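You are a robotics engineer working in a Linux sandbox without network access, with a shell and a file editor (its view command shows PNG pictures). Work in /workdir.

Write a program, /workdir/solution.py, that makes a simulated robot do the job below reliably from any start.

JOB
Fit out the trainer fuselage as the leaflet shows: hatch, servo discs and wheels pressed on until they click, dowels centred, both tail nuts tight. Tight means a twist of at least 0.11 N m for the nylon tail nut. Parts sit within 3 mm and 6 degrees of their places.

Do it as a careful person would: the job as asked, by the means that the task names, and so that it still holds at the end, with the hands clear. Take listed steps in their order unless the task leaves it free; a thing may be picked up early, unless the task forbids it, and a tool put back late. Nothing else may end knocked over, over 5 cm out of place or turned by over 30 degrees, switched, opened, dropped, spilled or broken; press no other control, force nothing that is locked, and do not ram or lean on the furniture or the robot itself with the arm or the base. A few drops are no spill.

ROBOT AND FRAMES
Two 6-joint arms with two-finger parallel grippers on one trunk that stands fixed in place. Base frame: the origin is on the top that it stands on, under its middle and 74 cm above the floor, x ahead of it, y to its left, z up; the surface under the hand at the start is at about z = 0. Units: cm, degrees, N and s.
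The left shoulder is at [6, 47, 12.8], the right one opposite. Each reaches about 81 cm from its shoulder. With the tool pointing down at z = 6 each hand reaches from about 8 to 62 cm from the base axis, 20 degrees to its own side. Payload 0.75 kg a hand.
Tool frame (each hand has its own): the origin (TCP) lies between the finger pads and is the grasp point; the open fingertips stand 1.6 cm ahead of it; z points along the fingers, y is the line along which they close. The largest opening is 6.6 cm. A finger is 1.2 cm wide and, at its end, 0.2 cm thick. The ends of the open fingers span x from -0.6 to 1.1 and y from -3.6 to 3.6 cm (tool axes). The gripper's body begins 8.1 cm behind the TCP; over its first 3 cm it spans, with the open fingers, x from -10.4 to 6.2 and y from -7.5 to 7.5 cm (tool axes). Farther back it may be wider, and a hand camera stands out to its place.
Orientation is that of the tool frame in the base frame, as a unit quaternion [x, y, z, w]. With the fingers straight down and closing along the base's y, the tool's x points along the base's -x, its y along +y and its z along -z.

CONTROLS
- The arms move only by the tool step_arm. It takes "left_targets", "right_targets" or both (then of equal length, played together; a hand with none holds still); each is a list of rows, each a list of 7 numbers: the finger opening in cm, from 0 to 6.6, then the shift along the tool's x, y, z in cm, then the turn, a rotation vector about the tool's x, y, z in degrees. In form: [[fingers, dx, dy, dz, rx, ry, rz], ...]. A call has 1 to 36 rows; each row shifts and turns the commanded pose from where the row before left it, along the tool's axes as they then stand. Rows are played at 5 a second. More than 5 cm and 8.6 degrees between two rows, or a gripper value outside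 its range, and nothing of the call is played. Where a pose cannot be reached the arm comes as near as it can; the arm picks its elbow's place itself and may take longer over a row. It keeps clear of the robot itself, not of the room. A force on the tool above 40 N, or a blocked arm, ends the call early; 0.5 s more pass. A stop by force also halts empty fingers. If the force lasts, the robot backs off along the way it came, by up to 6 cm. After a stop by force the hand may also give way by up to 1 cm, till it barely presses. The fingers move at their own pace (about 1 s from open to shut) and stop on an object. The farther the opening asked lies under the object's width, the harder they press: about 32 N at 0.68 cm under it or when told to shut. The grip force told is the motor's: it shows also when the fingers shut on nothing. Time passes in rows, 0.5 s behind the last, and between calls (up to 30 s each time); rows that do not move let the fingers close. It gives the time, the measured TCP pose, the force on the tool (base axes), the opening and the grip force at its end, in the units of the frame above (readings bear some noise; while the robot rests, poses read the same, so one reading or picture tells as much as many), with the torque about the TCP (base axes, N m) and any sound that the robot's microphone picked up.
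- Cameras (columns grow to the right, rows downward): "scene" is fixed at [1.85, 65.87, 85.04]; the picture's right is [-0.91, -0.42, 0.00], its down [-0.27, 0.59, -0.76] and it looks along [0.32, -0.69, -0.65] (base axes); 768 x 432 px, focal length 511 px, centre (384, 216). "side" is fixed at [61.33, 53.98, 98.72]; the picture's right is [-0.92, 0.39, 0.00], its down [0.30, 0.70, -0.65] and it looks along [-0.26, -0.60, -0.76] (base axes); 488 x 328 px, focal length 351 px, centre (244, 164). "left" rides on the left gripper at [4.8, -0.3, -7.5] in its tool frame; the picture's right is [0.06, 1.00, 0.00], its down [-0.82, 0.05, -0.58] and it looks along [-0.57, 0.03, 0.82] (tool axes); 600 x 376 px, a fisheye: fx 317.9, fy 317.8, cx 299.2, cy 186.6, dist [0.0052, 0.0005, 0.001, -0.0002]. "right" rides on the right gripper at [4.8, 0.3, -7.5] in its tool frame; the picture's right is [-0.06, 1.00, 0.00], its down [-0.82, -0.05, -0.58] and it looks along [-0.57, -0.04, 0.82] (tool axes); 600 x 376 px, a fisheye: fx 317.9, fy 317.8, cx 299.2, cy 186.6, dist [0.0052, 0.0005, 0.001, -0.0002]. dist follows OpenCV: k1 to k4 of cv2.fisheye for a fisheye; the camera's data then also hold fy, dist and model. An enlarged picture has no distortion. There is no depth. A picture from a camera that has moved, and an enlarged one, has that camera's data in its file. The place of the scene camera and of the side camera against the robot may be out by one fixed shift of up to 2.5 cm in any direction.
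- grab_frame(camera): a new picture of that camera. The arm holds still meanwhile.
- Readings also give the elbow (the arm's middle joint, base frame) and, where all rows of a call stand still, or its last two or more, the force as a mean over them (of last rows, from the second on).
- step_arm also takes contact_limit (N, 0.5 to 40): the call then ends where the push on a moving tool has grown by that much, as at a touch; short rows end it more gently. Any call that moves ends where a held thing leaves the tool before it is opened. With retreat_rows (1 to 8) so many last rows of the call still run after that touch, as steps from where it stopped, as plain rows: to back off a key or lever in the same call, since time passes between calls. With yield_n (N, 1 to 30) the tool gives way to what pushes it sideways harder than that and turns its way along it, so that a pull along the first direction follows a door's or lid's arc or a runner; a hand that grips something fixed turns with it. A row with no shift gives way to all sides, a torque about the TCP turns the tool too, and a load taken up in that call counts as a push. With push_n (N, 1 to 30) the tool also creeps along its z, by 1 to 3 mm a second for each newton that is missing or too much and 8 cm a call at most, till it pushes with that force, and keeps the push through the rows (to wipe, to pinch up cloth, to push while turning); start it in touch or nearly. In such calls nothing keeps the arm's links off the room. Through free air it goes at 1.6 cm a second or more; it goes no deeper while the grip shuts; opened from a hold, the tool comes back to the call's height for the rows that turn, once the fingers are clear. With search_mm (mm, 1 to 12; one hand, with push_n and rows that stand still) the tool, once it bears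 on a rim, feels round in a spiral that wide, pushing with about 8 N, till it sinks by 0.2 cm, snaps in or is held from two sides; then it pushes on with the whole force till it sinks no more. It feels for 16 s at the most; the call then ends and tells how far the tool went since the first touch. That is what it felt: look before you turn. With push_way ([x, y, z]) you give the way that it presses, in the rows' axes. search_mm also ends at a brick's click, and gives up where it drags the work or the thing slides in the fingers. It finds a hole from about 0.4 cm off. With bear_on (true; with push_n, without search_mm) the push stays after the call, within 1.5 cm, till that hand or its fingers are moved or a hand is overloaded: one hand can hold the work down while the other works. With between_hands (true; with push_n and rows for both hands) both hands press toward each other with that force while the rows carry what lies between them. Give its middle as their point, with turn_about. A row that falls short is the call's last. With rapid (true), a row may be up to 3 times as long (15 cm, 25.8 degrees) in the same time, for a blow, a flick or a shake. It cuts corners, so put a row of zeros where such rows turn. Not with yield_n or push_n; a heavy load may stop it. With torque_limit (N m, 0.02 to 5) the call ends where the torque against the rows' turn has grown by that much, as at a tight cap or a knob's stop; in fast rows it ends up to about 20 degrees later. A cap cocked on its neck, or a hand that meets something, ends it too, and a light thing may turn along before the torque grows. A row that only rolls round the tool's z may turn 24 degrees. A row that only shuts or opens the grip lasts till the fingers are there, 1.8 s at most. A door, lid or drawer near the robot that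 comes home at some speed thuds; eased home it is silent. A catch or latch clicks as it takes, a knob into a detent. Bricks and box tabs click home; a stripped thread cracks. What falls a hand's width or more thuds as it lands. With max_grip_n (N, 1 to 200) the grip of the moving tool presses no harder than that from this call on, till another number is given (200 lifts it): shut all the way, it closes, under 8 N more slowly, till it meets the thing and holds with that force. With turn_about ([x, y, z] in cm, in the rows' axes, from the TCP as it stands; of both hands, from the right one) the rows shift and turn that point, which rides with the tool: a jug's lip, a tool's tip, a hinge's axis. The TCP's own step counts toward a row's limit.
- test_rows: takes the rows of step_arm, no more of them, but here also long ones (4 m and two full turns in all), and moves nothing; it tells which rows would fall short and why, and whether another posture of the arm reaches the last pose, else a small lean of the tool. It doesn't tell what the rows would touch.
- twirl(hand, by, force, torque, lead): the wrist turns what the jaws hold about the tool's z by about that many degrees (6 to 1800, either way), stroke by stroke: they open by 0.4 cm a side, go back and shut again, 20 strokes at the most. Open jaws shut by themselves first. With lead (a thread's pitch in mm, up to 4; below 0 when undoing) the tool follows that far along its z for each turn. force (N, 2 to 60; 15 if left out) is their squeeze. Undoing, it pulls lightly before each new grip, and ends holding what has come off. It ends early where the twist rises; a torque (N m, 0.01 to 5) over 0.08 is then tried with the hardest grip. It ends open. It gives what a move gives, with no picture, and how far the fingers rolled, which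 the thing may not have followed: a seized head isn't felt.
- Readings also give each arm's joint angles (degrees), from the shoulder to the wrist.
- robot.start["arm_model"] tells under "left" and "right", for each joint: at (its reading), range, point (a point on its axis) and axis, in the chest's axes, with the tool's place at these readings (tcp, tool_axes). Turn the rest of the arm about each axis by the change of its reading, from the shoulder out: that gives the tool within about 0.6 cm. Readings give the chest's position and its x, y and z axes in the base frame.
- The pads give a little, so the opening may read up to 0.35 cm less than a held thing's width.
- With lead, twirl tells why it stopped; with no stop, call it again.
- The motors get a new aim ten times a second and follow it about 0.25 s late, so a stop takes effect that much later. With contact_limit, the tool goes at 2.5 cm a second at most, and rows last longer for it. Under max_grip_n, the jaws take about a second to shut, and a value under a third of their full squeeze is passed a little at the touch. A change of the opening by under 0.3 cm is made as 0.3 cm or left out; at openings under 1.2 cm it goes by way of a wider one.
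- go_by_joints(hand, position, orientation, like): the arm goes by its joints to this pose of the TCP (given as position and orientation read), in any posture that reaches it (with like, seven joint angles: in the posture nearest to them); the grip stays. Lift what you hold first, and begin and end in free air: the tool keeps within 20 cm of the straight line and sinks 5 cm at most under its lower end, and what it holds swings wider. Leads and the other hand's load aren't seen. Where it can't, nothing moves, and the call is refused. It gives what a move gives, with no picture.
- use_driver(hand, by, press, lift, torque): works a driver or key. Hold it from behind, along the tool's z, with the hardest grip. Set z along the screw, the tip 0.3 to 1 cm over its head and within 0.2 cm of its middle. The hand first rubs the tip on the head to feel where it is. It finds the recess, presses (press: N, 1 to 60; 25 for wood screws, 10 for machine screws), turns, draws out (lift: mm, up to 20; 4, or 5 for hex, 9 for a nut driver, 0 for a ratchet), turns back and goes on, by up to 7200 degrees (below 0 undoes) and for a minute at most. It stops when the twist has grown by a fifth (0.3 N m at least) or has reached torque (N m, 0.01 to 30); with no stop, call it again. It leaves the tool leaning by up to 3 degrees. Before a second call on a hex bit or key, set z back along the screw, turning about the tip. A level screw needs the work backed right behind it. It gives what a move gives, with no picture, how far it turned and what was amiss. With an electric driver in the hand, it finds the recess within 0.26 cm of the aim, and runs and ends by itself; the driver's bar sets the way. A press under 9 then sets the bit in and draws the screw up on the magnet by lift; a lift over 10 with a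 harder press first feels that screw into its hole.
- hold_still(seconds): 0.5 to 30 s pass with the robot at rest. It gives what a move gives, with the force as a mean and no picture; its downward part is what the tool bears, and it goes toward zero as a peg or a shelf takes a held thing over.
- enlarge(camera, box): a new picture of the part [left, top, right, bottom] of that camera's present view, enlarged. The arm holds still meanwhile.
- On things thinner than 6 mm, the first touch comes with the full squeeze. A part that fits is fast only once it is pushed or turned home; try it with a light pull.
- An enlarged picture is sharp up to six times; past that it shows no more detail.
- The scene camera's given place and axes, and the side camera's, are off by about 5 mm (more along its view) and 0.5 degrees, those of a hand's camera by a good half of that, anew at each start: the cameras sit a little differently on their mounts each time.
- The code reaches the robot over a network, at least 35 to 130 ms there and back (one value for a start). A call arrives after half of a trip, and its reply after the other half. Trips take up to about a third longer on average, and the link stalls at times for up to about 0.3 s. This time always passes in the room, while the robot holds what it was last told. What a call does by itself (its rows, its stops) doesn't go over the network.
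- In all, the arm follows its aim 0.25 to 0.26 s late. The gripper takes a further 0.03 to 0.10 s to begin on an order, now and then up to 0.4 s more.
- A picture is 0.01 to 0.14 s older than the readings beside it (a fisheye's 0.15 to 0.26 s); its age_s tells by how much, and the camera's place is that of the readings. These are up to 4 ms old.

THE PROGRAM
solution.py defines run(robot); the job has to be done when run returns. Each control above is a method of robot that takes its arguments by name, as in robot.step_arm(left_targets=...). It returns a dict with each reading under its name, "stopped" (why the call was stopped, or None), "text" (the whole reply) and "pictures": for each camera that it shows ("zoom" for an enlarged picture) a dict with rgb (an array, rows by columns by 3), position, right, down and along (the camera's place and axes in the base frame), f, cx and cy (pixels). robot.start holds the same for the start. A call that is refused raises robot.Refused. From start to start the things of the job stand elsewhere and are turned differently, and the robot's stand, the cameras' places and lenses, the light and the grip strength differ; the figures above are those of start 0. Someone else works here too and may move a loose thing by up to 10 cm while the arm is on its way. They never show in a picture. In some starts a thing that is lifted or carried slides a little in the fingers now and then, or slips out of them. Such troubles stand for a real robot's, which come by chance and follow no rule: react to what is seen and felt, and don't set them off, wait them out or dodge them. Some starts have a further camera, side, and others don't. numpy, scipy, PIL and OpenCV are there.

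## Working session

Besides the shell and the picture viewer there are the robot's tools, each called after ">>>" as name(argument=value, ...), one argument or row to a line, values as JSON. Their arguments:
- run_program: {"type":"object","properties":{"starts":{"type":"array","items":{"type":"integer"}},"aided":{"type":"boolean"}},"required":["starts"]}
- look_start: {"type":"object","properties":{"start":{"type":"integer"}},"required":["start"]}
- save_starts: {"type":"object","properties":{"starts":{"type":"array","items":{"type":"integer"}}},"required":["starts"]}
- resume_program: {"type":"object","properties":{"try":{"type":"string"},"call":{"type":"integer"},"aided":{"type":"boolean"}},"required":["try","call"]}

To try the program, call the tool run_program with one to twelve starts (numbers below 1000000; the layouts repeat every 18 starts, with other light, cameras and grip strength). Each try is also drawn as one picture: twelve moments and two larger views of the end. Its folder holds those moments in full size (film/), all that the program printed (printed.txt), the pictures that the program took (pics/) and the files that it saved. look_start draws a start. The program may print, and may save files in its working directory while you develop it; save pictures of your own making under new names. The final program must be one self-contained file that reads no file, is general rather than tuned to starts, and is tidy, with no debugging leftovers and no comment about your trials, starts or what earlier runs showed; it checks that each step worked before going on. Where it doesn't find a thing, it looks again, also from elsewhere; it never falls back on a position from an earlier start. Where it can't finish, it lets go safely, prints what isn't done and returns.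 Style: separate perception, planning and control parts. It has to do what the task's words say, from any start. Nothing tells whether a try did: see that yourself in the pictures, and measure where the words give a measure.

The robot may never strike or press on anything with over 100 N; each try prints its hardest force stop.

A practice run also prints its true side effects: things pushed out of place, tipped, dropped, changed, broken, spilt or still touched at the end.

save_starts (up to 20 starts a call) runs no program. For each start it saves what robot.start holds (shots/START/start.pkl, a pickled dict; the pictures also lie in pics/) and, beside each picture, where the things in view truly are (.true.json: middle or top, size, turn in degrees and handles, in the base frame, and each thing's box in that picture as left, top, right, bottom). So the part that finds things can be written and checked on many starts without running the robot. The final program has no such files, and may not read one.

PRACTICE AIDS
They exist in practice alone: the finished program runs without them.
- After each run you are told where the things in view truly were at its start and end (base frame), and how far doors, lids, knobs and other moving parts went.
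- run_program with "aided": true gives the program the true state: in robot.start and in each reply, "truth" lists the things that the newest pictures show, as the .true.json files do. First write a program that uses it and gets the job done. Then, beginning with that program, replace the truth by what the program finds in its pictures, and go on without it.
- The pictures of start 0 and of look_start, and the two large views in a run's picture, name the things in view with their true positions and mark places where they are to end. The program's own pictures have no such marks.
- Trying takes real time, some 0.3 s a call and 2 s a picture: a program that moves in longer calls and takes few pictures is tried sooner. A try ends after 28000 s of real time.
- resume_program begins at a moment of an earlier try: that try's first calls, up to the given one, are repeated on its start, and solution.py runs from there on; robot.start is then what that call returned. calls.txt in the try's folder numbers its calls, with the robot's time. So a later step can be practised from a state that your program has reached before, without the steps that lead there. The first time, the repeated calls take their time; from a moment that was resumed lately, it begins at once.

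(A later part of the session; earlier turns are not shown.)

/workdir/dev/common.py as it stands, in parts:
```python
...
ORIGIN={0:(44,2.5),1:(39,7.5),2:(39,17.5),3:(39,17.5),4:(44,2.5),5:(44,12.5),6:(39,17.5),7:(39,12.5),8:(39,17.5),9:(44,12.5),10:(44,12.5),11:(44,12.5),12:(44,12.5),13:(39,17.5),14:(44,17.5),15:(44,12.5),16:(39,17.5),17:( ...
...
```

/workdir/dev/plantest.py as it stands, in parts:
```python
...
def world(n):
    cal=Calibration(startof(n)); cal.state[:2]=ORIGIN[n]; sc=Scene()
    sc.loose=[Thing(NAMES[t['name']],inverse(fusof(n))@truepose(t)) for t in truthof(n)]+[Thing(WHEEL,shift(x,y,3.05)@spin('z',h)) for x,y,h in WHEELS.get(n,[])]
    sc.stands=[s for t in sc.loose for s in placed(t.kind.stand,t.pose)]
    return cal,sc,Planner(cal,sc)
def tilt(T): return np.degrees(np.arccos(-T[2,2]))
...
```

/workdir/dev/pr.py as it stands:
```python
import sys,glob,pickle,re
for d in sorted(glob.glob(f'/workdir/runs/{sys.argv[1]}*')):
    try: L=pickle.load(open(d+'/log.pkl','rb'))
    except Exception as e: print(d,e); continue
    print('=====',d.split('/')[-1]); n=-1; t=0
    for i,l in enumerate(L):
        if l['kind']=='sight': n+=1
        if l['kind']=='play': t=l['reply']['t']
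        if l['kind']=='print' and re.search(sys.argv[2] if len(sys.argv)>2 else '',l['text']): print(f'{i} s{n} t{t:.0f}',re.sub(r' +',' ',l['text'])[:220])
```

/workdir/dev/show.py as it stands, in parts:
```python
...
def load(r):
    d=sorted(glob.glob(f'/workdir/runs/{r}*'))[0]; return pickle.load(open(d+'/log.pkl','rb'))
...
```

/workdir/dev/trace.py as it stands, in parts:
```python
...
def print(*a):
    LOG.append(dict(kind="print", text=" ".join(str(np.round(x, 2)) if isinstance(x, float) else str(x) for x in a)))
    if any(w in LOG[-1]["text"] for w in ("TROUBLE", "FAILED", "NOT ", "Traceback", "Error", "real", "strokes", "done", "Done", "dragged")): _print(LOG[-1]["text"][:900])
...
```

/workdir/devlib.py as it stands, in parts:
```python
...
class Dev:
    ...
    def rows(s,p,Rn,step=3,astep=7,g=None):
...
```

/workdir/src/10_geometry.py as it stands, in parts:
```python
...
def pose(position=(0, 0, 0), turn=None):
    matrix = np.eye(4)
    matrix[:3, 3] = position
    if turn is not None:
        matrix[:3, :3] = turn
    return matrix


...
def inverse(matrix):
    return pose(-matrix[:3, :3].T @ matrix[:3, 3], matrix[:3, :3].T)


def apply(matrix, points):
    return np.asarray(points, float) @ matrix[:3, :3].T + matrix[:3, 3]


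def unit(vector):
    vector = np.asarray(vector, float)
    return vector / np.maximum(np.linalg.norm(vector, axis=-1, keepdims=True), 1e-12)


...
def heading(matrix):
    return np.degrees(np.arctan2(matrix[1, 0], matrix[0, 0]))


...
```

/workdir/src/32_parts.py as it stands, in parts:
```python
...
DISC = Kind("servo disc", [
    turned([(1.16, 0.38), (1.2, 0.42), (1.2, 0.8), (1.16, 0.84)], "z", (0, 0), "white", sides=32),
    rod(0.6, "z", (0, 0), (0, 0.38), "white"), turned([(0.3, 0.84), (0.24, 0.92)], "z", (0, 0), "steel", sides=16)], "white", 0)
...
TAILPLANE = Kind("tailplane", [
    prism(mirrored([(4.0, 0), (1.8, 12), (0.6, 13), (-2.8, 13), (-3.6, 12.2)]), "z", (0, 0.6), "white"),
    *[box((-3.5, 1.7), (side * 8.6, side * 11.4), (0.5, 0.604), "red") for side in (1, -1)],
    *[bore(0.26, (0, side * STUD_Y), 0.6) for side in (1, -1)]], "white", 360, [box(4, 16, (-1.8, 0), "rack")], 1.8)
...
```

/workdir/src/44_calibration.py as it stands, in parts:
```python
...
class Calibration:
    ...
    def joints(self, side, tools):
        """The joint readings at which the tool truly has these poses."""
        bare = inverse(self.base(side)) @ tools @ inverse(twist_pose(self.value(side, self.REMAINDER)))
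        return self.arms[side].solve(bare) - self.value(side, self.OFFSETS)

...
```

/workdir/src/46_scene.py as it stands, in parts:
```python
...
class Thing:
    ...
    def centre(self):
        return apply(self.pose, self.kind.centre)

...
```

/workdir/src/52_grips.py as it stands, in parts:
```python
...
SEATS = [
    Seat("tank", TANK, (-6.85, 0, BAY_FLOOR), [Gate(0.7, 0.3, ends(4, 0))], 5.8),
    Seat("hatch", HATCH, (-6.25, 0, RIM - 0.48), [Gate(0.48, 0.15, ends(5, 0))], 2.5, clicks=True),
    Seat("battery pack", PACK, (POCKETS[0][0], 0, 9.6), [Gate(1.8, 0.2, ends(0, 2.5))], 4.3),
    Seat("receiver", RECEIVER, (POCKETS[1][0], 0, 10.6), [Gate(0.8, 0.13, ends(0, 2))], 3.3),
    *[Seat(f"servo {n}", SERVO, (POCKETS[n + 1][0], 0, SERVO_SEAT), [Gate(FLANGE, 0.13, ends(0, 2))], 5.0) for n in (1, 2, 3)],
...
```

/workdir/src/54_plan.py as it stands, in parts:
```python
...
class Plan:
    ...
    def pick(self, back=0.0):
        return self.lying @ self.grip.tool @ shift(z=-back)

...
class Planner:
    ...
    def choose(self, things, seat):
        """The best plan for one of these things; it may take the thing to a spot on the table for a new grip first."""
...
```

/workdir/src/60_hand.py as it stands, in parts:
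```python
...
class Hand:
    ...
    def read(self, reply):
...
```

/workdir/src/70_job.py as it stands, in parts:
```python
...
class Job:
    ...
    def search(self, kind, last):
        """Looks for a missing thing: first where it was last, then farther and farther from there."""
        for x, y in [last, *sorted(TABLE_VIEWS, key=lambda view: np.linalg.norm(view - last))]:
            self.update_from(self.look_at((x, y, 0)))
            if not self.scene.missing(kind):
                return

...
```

```bash
cd /workdir; cat dev/common.py | head -70; cat > /tmp/tp.py <<'E'
exec(open('/workdir/dev/plantest.py').read().split("if __name__")[0])
for n in range(18):
    try: cal,sc,pl=world(n)
    except Exception as e: print(n,e); continue
    t=[t for t in sc.loose if t.kind is TAILPLANE]
    if not t: print(n,'none'); continue
    t=t[0]; p=pl.choose([t],SEATS[12]); sh=apply(inverse(cal.fuselage),cal.arms['right'].shoulder)
    print(n,ORIGIN[n],'tp',t.pose[:3,3].round(1),round(heading(t.pose)),'shoulder',sh[:2].round(1),None if p is None else (round(p.cost,1),p.side,p.pick()[:3,3].round(1),round(tilt(p.pick())),'r',round(np.linalg.norm((p.pick()[:3,3]-sh)[:2]),1),cal.joints(p.side,p.pick()).round()), [(x.kind.name[:4],x.centre[:2].round()) for x in sc.loose if x is not t and np.linalg.norm(x.centre-t.centre)<20])
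E
timeout 500 python /tmp/tp.py
```

```text
import sys,glob,pickle,time,json,os
from PIL import Image
for f in sorted(glob.glob('/workdir/src/*.py')): exec(compile(open(f).read(),f,'exec'))
np.set_printoptions(precision=2,suppress=True,linewidth=220)
def draw(pic,solids,others=(),col=(255,0,255),img=None,count=900):
    img=pic.rgb.copy() if img is None else img
    o=Outline(pic,list(solids)+placed(others,np.eye(4),False),count)
    for p,k in zip(o.pixels,o.known):
        x,y=np.rint(p).astype(int); img[y,x]=col if k else (0,255,255)
    return img
def sheet(ims,out,cols=3,scale=1,rot=True):
    if os.path.exists(out): os.remove(out)
    ims=[np.ascontiguousarray(i[::-1,::-1]) if rot else i for i in ims]
    h=max(i.shape[0] for i in ims); w=max(i.shape[1] for i in ims); rows=(len(ims)+cols-1)//cols
    M=np.zeros((rows*h,cols*w,3),np.uint8)
    for k,i in enumerate(ims): M[k//cols*h:k//cols*h+i.shape[0],k%cols*w:k%cols*w+i.shape[1]]=i
    if scale!=1: M=cv2.resize(M,None,fx=scale,fy=scale,interpolation=cv2.INTER_AREA)
    Image.fromarray(M).save(out)
class NS(dict):
    __getattr__=dict.__getitem__
def rtool(r,h): return pose(r[h+'_position'],Rotation.from_quat(r[h+'_orientation']).as_matrix())
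def bundle(build,P,sig,pics,poses,widths,pose_doubt=(1,3),others=None,prior_poses=None,verbose=True):
    "poses: camera<-model for each picture (list of lists of pictures allowed)"
    P=NS(P); P0=dict(P); names=[n for n in P if sig.get(n,sig['*'])>0]; sg=np.array([sig.get(n,sig['*']) for n in names]); poses=list(poses)
    for width in widths:
        sol=build(P); base=[s.points for s in sol]; off=np.r_[0,np.cumsum([len(b) for b in base])]; B=np.vstack(base)
        D=np.array([(np.vstack([s.points for s in build(NS({**P,n:P[n]+1e-4}))])-B)/1e-4 for n in names])
        A=[];E=[];W=[]
        for k,(pl,T) in enumerate(zip(pics,poses)):
            pl=pl if isinstance(pl,list) else [pl]; Js=[];es=[];ws=[]
            for pic in pl:
                o=Outline(pic,placed(sol,T)+(placed(others[k],np.eye(4),False) if others else []),1500)
                if len(o.points)<5: continue
                d=D[:,off[o.source[:,0]]+o.source[:,1]]*(1-o.share)[:,None]+D[:,off[o.source[:,0]]+o.source[:,2]]*o.share[:,None]
                Jp=np.einsum('nij,ij->in',d,o.gradient()@T[:3,:3]); sc=1 if width<4 else 2
                Js.append(np.c_[Jp,o.jacobian()]); es.append(Evidence(o,int(3*width/sc+3),sc)); ws.append(o.weight)
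            ev=es[0]; ev.offsets,ev.scores=np.vstack([e.offsets for e in es]),np.vstack([e.scores for e in es])
            A.append(np.vstack(Js)); E.append(ev); W.append(np.concatenate(ws))
        n=len(names); N=n+6*len(pics); x=np.zeros(N)
        for it in range(6):
            H=np.zeros((N,N)); g=np.zeros(N); H[:n,:n]=np.diag(1/sg**2); g[:n]=np.array([P0[m]-P[m] for m in names])/sg**2; q=[]
            for k in range(len(pics)):
                ix=np.r_[np.arange(n),n+6*k+np.arange(6)]
                offs,mer=E[k].match(A[k]@x[ix],np.full(len(A[k]),width)); w=W[k]*mer/(width**2+1)
                H[np.ix_(ix,ix)]+=A[k].T@(A[k]*w[:,None]); g[ix]+=A[k].T@(w*offs)
                if prior_poses:
                    I=np.linalg.inv(prior_poses[k][1]); H[np.ix_(ix[n:],ix[n:])]+=I; g[ix[n:]]+=I@pose_twist(prior_poses[k][0]@inverse(poses[k]))
                else: H[ix[n:],ix[n:]]+=1/np.diag(doubt(*pose_doubt))
                q.append(mer@W[k]/W[k].sum())
            x=np.linalg.solve(H,g)
        for m,d in zip(names,x): P[m]+=d
        poses=[twist_pose(x[n+6*k:n+6*k+6])@T for k,T in enumerate(poses)]
    sd=np.sqrt(np.diag(np.linalg.inv(H)))
    if verbose:
        print('quality',np.array(q)); print(', '.join(f'{m}={P[m]:.3f}'+(f'(±{s:.2f})' if s>0.02 else '') for m,s in zip(names,sd)))
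    return P,poses
def survey(n):
    f=glob.glob(f'/workdir/runs/01[34]_start{n}/log.pkl')
    return pickle.load(open(f[0],'rb')) if f else None
def startof(n): return pickle.load(open(f'/workdir/shots/{n}/start.pkl','rb'))
def truthof(n):
    out={}
    for f in glob.glob(f'/workdir/shots/{n}/pics/*.true.json'):
        for t in json.load(open(f))['things']: out[(t['name'],*t['centre'])]=t
    return list(out.values())
ORIGIN={0:(44,2.5),1:(39,7.5),2:(39,17.5),3:(39,17.5),4:(44,2.5),5:(44,12.5),6:(39,17.5),7:(39,12.5),8:(39,17.5),9:(44,12.5),10:(44,12.5),11:(44,12.5),12:(44,12.5),13:(39,17.5),14:(44,17.5),15:(44,12.5),16:(39,17.5),17:(44,12.5)}
NAMES={'fuel tank':TANK,'receiver pack':PACK,'radio receiver':RECEIVER,'tray servo':SERVO,'wing dowel':DOWEL,'tailplane':TAILPLANE,'tail fin':FIN,'tank hatch':HATCH,'servo disc':DISC,'nylon tail nut':NUT}
def truepose(t):
    k=NAMES[t['name']]; R=spin('z',t['yaw']+180); c=apply(R,k.centre); return shift(t['centre'][0]-c[0],t['centre'][1]-c[1])@R@k.rests[0]
def fusof(n): return shift(*ORIGIN[n%18])@spin('z',90)
0 (44, 2.5) tp [-68.   18.7   1.8] -10 shoulder [-49.5  38. ] (np.float64(0.4), 'right', array([-67. ,  27.7,   2.8]), 15, 'r', np.float64(20.3), array([-50.,  -6., 141., -11.,  57., -33.])) [('serv', array([-50.,  12.])), ('tail', array([-57.,  10.])), ('tail', array([-50.,  25.]))]
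1 (39, 7.5) tp [-71.1  14.9   1.8] 6 shoulder [-54.5  33. ] None [('serv', array([-54.,   7.])), ('tail', array([-61.,  21.]))]
2 (39, 17.5) tp [-69.9   5.4   1.8] -3 shoulder [-64.5  33. ] None []
3 (39, 17.5) tp [-66.   -7.7   1.8] 4 shoulder [-64.5  33. ] (np.float64(3.5), 'right', array([-67.5,   2.9,   3. ]), 0, 'r', np.float64(30.2), array([ -6.,   3., 128.,   0.,  49., -10.])) []
4 (44, 2.5) tp [-65.5  17.3   1.8] -7 shoulder [-49.5  38. ] (np.float64(0.4), 'right', array([-65. ,  26.3,   2.8]), 15, 'r', np.float64(19.4), array([-44.,  -7., 142., -11.,  58., -30.])) [('serv', array([-47.,  19.])), ('tail', array([-54.,  10.])), ('tail', array([-57.,  18.]))]
5 (44, 12.5) tp [-64.9  15.4   1.8] 2 shoulder [-59.5  38. ] (np.float64(0.9), 'right', array([-65.2,   5.8,   3. ]), 15, 'r', np.float64(32.7), array([-12.,  -0., 134.,   7.,  32., -20.])) [('serv', array([-52.,   9.])), ('serv', array([-47.,  11.])), ('tail', array([-50.,  21.]))]
6 (39, 17.5) tp [-71.2   5.2   1.8] -6 shoulder [-64.5  33. ] None [('serv', array([-54.,   6.])), ('tail', array([-60.,  13.]))]
7 (39, 12.5) tp [-66.9  -2.    1.8] -21 shoulder [-59.5  33. ] (np.float64(1.8), 'right', array([-63.7,   8.4,   3. ]), 15, 'r', np.float64(24.9), array([ -7., -14., 149.,  -7.,  31.,  20.])) []
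8 (39, 17.5) tp [-69.5   8.1   1.8] -6 shoulder [-64.5  33. ] None [('serv', array([-54.,  12.])), ('tail', array([-59.,   9.]))]
9 (44, 12.5) tp [-70.2  -4.4   1.8] 0 shoulder [-59.5  38. ] None [('tail', array([-60.,  11.]))]
10 (44, 12.5) tp [-64.9  -3.3   1.8] -6 shoulder [-59.5  38. ] (np.float64(0.9), 'right', array([-66.5, -12.6,   3.6]), 15, 'r', np.float64(51.1), array([-8., 28., 90.,  1., 48., -3.])) [('serv', array([-51.,  10.]))]
11 (44, 12.5) tp [-61.3   2.9   1.8] -24 shoulder [-59.5  38. ] (np.float64(0.7), 'right', array([-58. ,  11.7,   3. ]), 15, 'r', np.float64(26.3), array([  9., -10., 145., -15.,  34.,  45.])) [('tail', array([-43.,   9.]))]
12 (44, 12.5) tp [-62.6  -1.8   1.8] -3 shoulder [-59.5  38. ] (np.float64(0.6), 'right', array([-62.8,   8.9,   3. ]), 0, 'r', np.float64(29.3), array([ -6.,   1., 130.,   0.,  49.,  -3.])) [('serv', array([-53.,   9.]))]
13 (39, 17.5) tp [-67.6  -2.2   1.8] -32 shoulder [-64.5  33. ] None []
14 (44, 17.5) tp [-69.4  -1.1   1.8] -15 shoulder [-64.5  38. ] (np.float64(0.2), 'right', array([-67.6,   7.9,   3. ]), 0, 'r', np.float64(30.3), array([ -6.,   3., 128.,  -0.,  49.,   9.])) [('tail', array([-59.,  11.]))]
15 (44, 12.5) tp [-64.8  -2.7   1.8] 30 shoulder [-59.5  38. ] (np.float64(3.3), 'right', array([-70.6,   5.9,   2.7]), 30, 'r', np.float64(34.0), array([ -8.,  23., 104., -19.,  78., -31.])) [('serv', array([-51.,   9.]))]
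16 (39, 17.5) tp [-64.8  -7.    1.8] 11 shoulder [-64.5  33. ] (np.float64(1.7), 'right', array([-67.6,   3.3,   3. ]), 0, 'r', np.float64(29.8), array([ -6.,   2., 129.,   0.,  49., -17.])) []
17 (44, 12.5) tp [-64.   -2.3   1.8] -21 shoulder [-59.5  38. ] (np.float64(0.2), 'right', array([-68., -11.,   3.]), 15, 'r', np.float64(49.8), array([-9., 26., 93., -4., 46., 15.])) [('tail', array([-59.,  14.]))]
```

```bash
cd /workdir; python dev/pr.py 025 'press|hatch try|disc . try|disc . seen|hatch seen' | cut -c1-110 | awk '/=====/{printf "\n%s\n",$0;next} /try/{printf "\n%s %s %s %s|",$4,$5,$6,$7;next} /press/{printf " %s:%s%s%s%s%s",$5,$6,$7,$8,$9,$10;next} {printf " seen %s %s %s %s",$(NF-6),$(NF-4),$(NF-2),$NF}' | head -70
```

```text
===== 025_start1

===== 025_start10

hatch try 0 miss| 10:[-0.0.020.19] 18:[0.030.040.05]snap seen 0.91 0.07 0.05 0.43
servo disc 1 try| 10:[0.05-0.030.23] 18:[0.03-0.010.14]snap seen 0.82 0.01 0.09 1.28
servo disc 2 try| 10:[0.040.010.26] 18:[0.04-0.0.15]snap seen 0.85 0.07 0.09 0.34
servo disc 3 try| 10:[0.02-0.070.17] 18:[0.01-0.020.07]snap seen 0.85 -0.02 0.11 2.0
===== 025_start11

hatch try 0 miss| 10:[0.09-0.0.21] 18:[0.06-0.0.18] 26:[0.130.0.05]snap seen 0.9 0.07 0.11 1.27
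servo disc 1 try| 10:[-0.06-0.030.19] 18:[-0.070.010.1]snap seen 0.74 0.0 0.13 5.85
servo disc 2 try| 10:[-0.030.0.16] 18:[-0.010.030.05]snap seen 0.84 0.01 0.02 1.83
servo disc 3 try| 10:[-0.05-0.040.23] 18:[-0.07-0.030.12]snap seen 0.72 0.02 0.13 6.55 10:[-0.030.010.02] 18:[-0.040.050.06]
===== 025_start12

hatch try 0 miss| 10:[-0.10.060.19] 18:[-0.110.040.08]snap seen 0.95 0.08 0.04 0.22
servo disc 1 try| 10:[0.07-0.010.3] 18:[0.05-0.010.18]snap seen 0.86 0.05 0.02 2.16
servo disc 2 try| 10:[0.08-0.050.56] 18:[0.17-0.070.28] 26:[0.170.01-0.08]
servo disc 2 try| 10:[0.170.190.86] 18:[0.170.190.84] 26:[0.120.170.8]
servo disc 2 try| 10:[0.180.110.92] 18:[0.170.10.9] 26:[0.160.10.89]
servo disc 2 try| 10:[0.180.090.95] 18:[0.170.090.93] 26:[0.170.090.92]
servo disc 2 try| 10:[0.15-0.150.98] 18:[0.15-0.160.96] 26:[0.14-0.150.94]
servo disc 2 try| 10:[0.110.071.01] 18:[0.120.070.99]
servo disc 2 try| 10:[-0.03-0.020.22] 18:[-0.07-0.010.12]snap seen 0.84 0.05 0.07 0.42
===== 025_start13

===== 025_start15

hatch try 0 miss| 10:[0.04-0.110.19] 18:[0.06-0.080.17] 26:[0.03-0.12-0.02]snap seen 0.9 0.06 0.03 0.5
servo disc 1 try| 10:[-0.0.050.16] 18:[0.020.030.02]snap seen 0.86 -0.01 0.04 1.41
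servo disc 2 try| 10:[0.03-0.060.17] 18:[0.010.0.07]snap seen 0.87 -0.01 0.04 1.39
servo disc 3 try| 10:[-0.020.030.19] 18:[-0.020.070.07]snap seen 0.77 -0.11 0.1 6.57 10:[0.03-0.040.11] 18:[0.030.040.15]
===== 025_start17

===== 025_start4

===== 025_start5

hatch try 0 miss| 10:[-0.010.070.18] 18:[0.030.070.05]snap seen 0.9 0.05 0.04 0.22
servo disc 1 try| 10:[-0.04-0.040.46] 18:[0.05-0.04-0.11] 26:[0.05-0.03-0.13]
servo disc 1 try| 10:[0.050.31-0.76] 18:[-0.270.26-1.11] 26:[-0.260.25-1.12]
servo disc 1 try| 10:[-0.050.28-0.74] 18:[-0.210.26-1.05] 26:[-0.320.34-1.12]
servo disc 1 try| 10:[-0.060.28-0.95] 18:[-0.060.3-1.03] 26:[-0.050.29-1.05]
servo disc 1 try| 10:[-0.40.29-1.12] 18:[-0.430.19-1.14] 26:[-0.440.17-1.15]
servo disc 1 try| 10:[-0.130.4-0.91] 18:[-0.320.33-1.15] 26:[-0.320.32-1.17]
servo disc 1 try| 10:[-0.080.29-0.78] 18:[-0.240.28-1.07] 26:[-0.230.27-1.09]
servo disc 1 try| 10:[-0.120.32-0.84] 18:[-0.330.28-1.14] 26:[-0.320.25-1.16]
servo disc 1 try| 10:[-0.070.28-0.97] 18:[-0.250.07-1.07] 26:[-0.250.06-1.09]
servo disc 1 try| 10:[-0.0.28-0.83] 18:[-0.410.26-1.08] 26:[-0.40.25-1.1]
servo disc 1 try| 10:[-0.150.45-0.99] 18:[-0.340.28-1.11] 26:[-0.340.27-1.12]
servo disc 1 try| 10:[-0.330.34-1.12] 18:[-0.320.2-1.13] 26:[-0.330.2-1.15]
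servo disc 1 try| 10:[-0.0.39-0.89] 18:[-0.260.13-1.01] 26:[-0.270.12-1.03]
servo disc 1 try| 10:[-0.080.45-1.] 18:[-0.250.29-1.11] 26:[-0.250.28-1.13]
servo disc 1 try| 10:[-0.070.36-1.04] 18:[-0.080.33-1.06] 26:[-0.080.33-1.07]
servo disc 1 try| 10:[-0.190.3-0.94] 18:[-0.360.24-1.13] 26:[-0.360.24-1.16]
servo disc 1 try| 10:[-0.010.27-0.75] 18:[-0.370.19-1.11] 26:[-0.380.18-1.13]
servo disc 1 try| 10:[-0.020.28-1.] 18:[-0.320.14-1.12] 26:[-0.310.13-1.15]
servo disc 1 try| 10:[-0.260.36-0.8] 18:[-0.360.34-1.13] 26:[-0.360.33-1.14]
servo disc 1 try| 10:[-0.070.37-1.1] 18:[-0.280.17-1.13] 26:[-0.270.16-1.14]
servo disc 1 try| 10:[-0.20.38-1.09] 18:[-0.170.25-1.13] 26:[-0.180.24-1.15]
servo disc 1 try| 10:[-0.140.34-1.08] 18:[-0.280.21-1.1] 26:[-0.280.19-1.11]
servo disc 1 try| 10:[-0.180.39-1.06] 18:[-0.310.3-1.08] 26:[-0.310.29-1.1]
servo disc 1 try| 10:[-0.030.21-1.04] 18:[-0.280.2-1.1] 26:[-0.280.19-1.11]
servo disc 1 try| 10:[-0.61-0.21-1.1] 18:[-0.53-0.02-1.11] 26:[-0.54-0.04-1.13]
servo disc 1 try| 10:[-0.10.48-1.01] 18:[-0.170.43-1.1] 26:[-0.170.41-1.11]
servo disc 1 try| 10:[-0.290.45-1.1] 18:[-0.320.32-1.15] 26:[-0.330.32-1.17]
servo disc 1 try| 10:[-0.050.24-0.88] 18:[-0.370.11-1.09] 26:[-0.370.11-1.11]
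servo disc 1 try| 10:[-0.070.3-0.91] 18:[-0.360.23-1.08] 26:[-0.360.22-1.1]
```

```bash
cd /workdir; cat > /tmp/dh.py <<'E'
exec(open('/workdir/dev/show.py').read().split("if __name__")[0])
import re
for d in sorted(glob.glob('/workdir/runs/02[1-5]*')):
    try: L=pickle.load(open(d+'/log.pkl','rb'))
    except Exception: continue
    first=None; rows=[]
    for l in L:
        if l['kind']=='print' and 'grip miss' in l['text']: first=None; rows=[]; gm=l['text']; done=False
        if l['kind']=='fit' and l['name']=='servo disc' and 'check_hold' in l['by']:
            if first is None: first=l['guess']
            c=DISC.centre; s=[x for x in L if x['kind']=='sight'][l['sight']]
            rows.append((s['camera'][:3,:3]@(apply(l['pose'],c)-apply(first,c)),l['quality'])); eye=s['camera'][:3,:3]@unit(apply(l['pose'],c))
        if l['kind']=='print' and rows and l['text'].startswith('press 10') and not done:
            done=True; print(d[-11:],'tilt',re.search(r'tilt (\S+)',gm).group(1),'ray',eye.round(2),'first',rows[0][0].round(2),'last',rows[-1][0].round(2),round(rows[-1][1],2),len(rows),l['text'][8:])
E
timeout 500 python /tmp/dh.py | head -50
```

```text
025_start10 tilt 7.3 ray [ 0.05  0.31 -0.95] first [-0.16 -0.05  0.07] last [-0.11 -0.14  0.13] 0.82 8  [ 0.05 -0.03  0.23] 
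025_start10 tilt 7.36 ray [ 0.05  0.3  -0.95] first [-0.07 -0.1   0.09] last [-0.05 -0.14  0.15] 0.86 7  [0.04 0.01 0.26] 
025_start10 tilt 0.24 ray [-0.05 -0.43 -0.9 ] first [ 0.03 -0.02  0.04] last [0.03 0.03 0.05] 0.88 6  [ 0.02 -0.07  0.17] 
025_start11 tilt 0.34 ray [ 0.    0.4  -0.92] first [-0.01 -0.17  0.01] last [-0.18  0.02  0.02] 0.79 8  [-0.06 -0.03  0.19] 
025_start11 tilt 0.42 ray [-0.01 -0.39 -0.92] first [-0.01  0.06 -0.2 ] last [0.07 0.24 0.23] 0.83 6  [-0.03  0.    0.16] 
025_start11 tilt 0.61 ray [ 0.03  0.44 -0.9 ] first [-0.1  -0.03 -0.03] last [-0.13 -0.2   0.22] 0.74 6  [-0.05 -0.04  0.23] 
025_start12 tilt 0.05 ray [-0.06 -0.41 -0.91] first [-0.25 -0.02  0.17] last [-0.23  0.12  0.2 ] 0.86 6  [ 0.07 -0.01  0.3 ] 
025_start12 tilt 7.42 ray [ 0.07  0.3  -0.95] first [-0.04 -0.06  0.11] last [-0.03 -0.09  0.18] 0.85 8  [ 0.08 -0.05  0.56] 
025_start12 tilt 7.31 ray [ 0.05  0.31 -0.95] first [-0.13 -0.01  0.08] last [-0.14 -0.03  0.13] 0.87 5  [-0.03 -0.02  0.22] 
025_start15 tilt 0.5 ray [ 0.01 -0.44 -0.9 ] first [-0.14  0.11  0.06] last [ 0.15 -0.03  0.04] 0.87 5  [-0.    0.05  0.16] 
025_start15 tilt 0.49 ray [-0.02 -0.44 -0.9 ] first [-0.05  0.15  0.05] last [0.06 0.08 0.33] 0.9 6  [ 0.03 -0.06  0.17] 
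025_start15 tilt 0.25 ray [ 0.04  0.42 -0.91] first [-0.1   0.06  0.21] last [ 0.03 -0.14  0.25] 0.85 5  [-0.02  0.03  0.19] 
/025_start5 tilt 0.76 ray [-0.06 -0.42 -0.9 ] first [-0.03 -0.04  0.06] last [0.05 0.26 0.32] 0.9 7  [-0.04 -0.04  0.46] 
/025_start5 tilt 0.7 ray [-0.04 -0.45 -0.89] first [ 0.11 -0.11  0.03] last [-0.13  0.29  0.32] 0.81 8  [ 0.05  0.31 -0.76] 
/025_start5 tilt 0.66 ray [-0.06 -0.42 -0.9 ] first [-0.04 -0.04  0.02] last [0.05 0.31 0.33] 0.78 10  [-0.    0.28 -0.83] 
/025_start5 tilt 0.88 ray [-0.03 -0.45 -0.89] first [-0.02 -0.05  0.02] last [0.   0.31 0.29] 0.7 8  [-0.02  0.28 -1.  ] 
/025_start5 tilt 0.69 ray [-0.04 -0.45 -0.89] first [ 0.02 -0.01  0.01] last [-0.01  0.26  0.3 ] 0.73 6  [-0.1   0.48 -1.01] 
/025_start5 tilt 0.71 ray [-0.05 -0.43 -0.9 ] first [-0.1  -0.05 -0.1 ] last [0.13 0.32 0.31] 0.75 6  [-0.14  0.38 -0.82] 
/025_start7 tilt 0.61 ray [-0.04 -0.41 -0.91] first [0.05 0.01 0.05] last [-0.03  0.18  0.27] 0.89 4  [ 0.01 -0.08  0.17] 
/025_start7 tilt 7.46 ray [ 0.05  0.3  -0.95] first [-0.03 -0.07 -0.09] last [ 0.06 -0.1   0.15] 0.87 6  [ 0.01 -0.04  0.2 ] 
/025_start7 tilt 14.99 ray [ 0.07  0.17 -0.98] first [-0.08 -0.08 -0.03] last [-0.1  -0.11  0.08] 0.69 6  [-0.18  0.34 -0.71] 
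/025_start8 tilt 0.69 ray [-0.06 -0.44 -0.89] first [0.03 0.05 0.09] last [-0.    0.19  0.35] 0.9 6  [ 0.03 -0.03  0.17] 
/025_start8 tilt 0.73 ray [ 0.04  0.45 -0.89] first [0.05 0.01 0.05] last [ 0.03 -0.2   0.3 ] 0.85 6  [ 0.05 -0.04  0.16] 
/025_start8 tilt 0.65 ray [-0.02 -0.46 -0.89] first [0.07 0.1  0.1 ] last [0.   0.12 0.35] 0.89 5  [-0.04 -0.02  0.42] 
```

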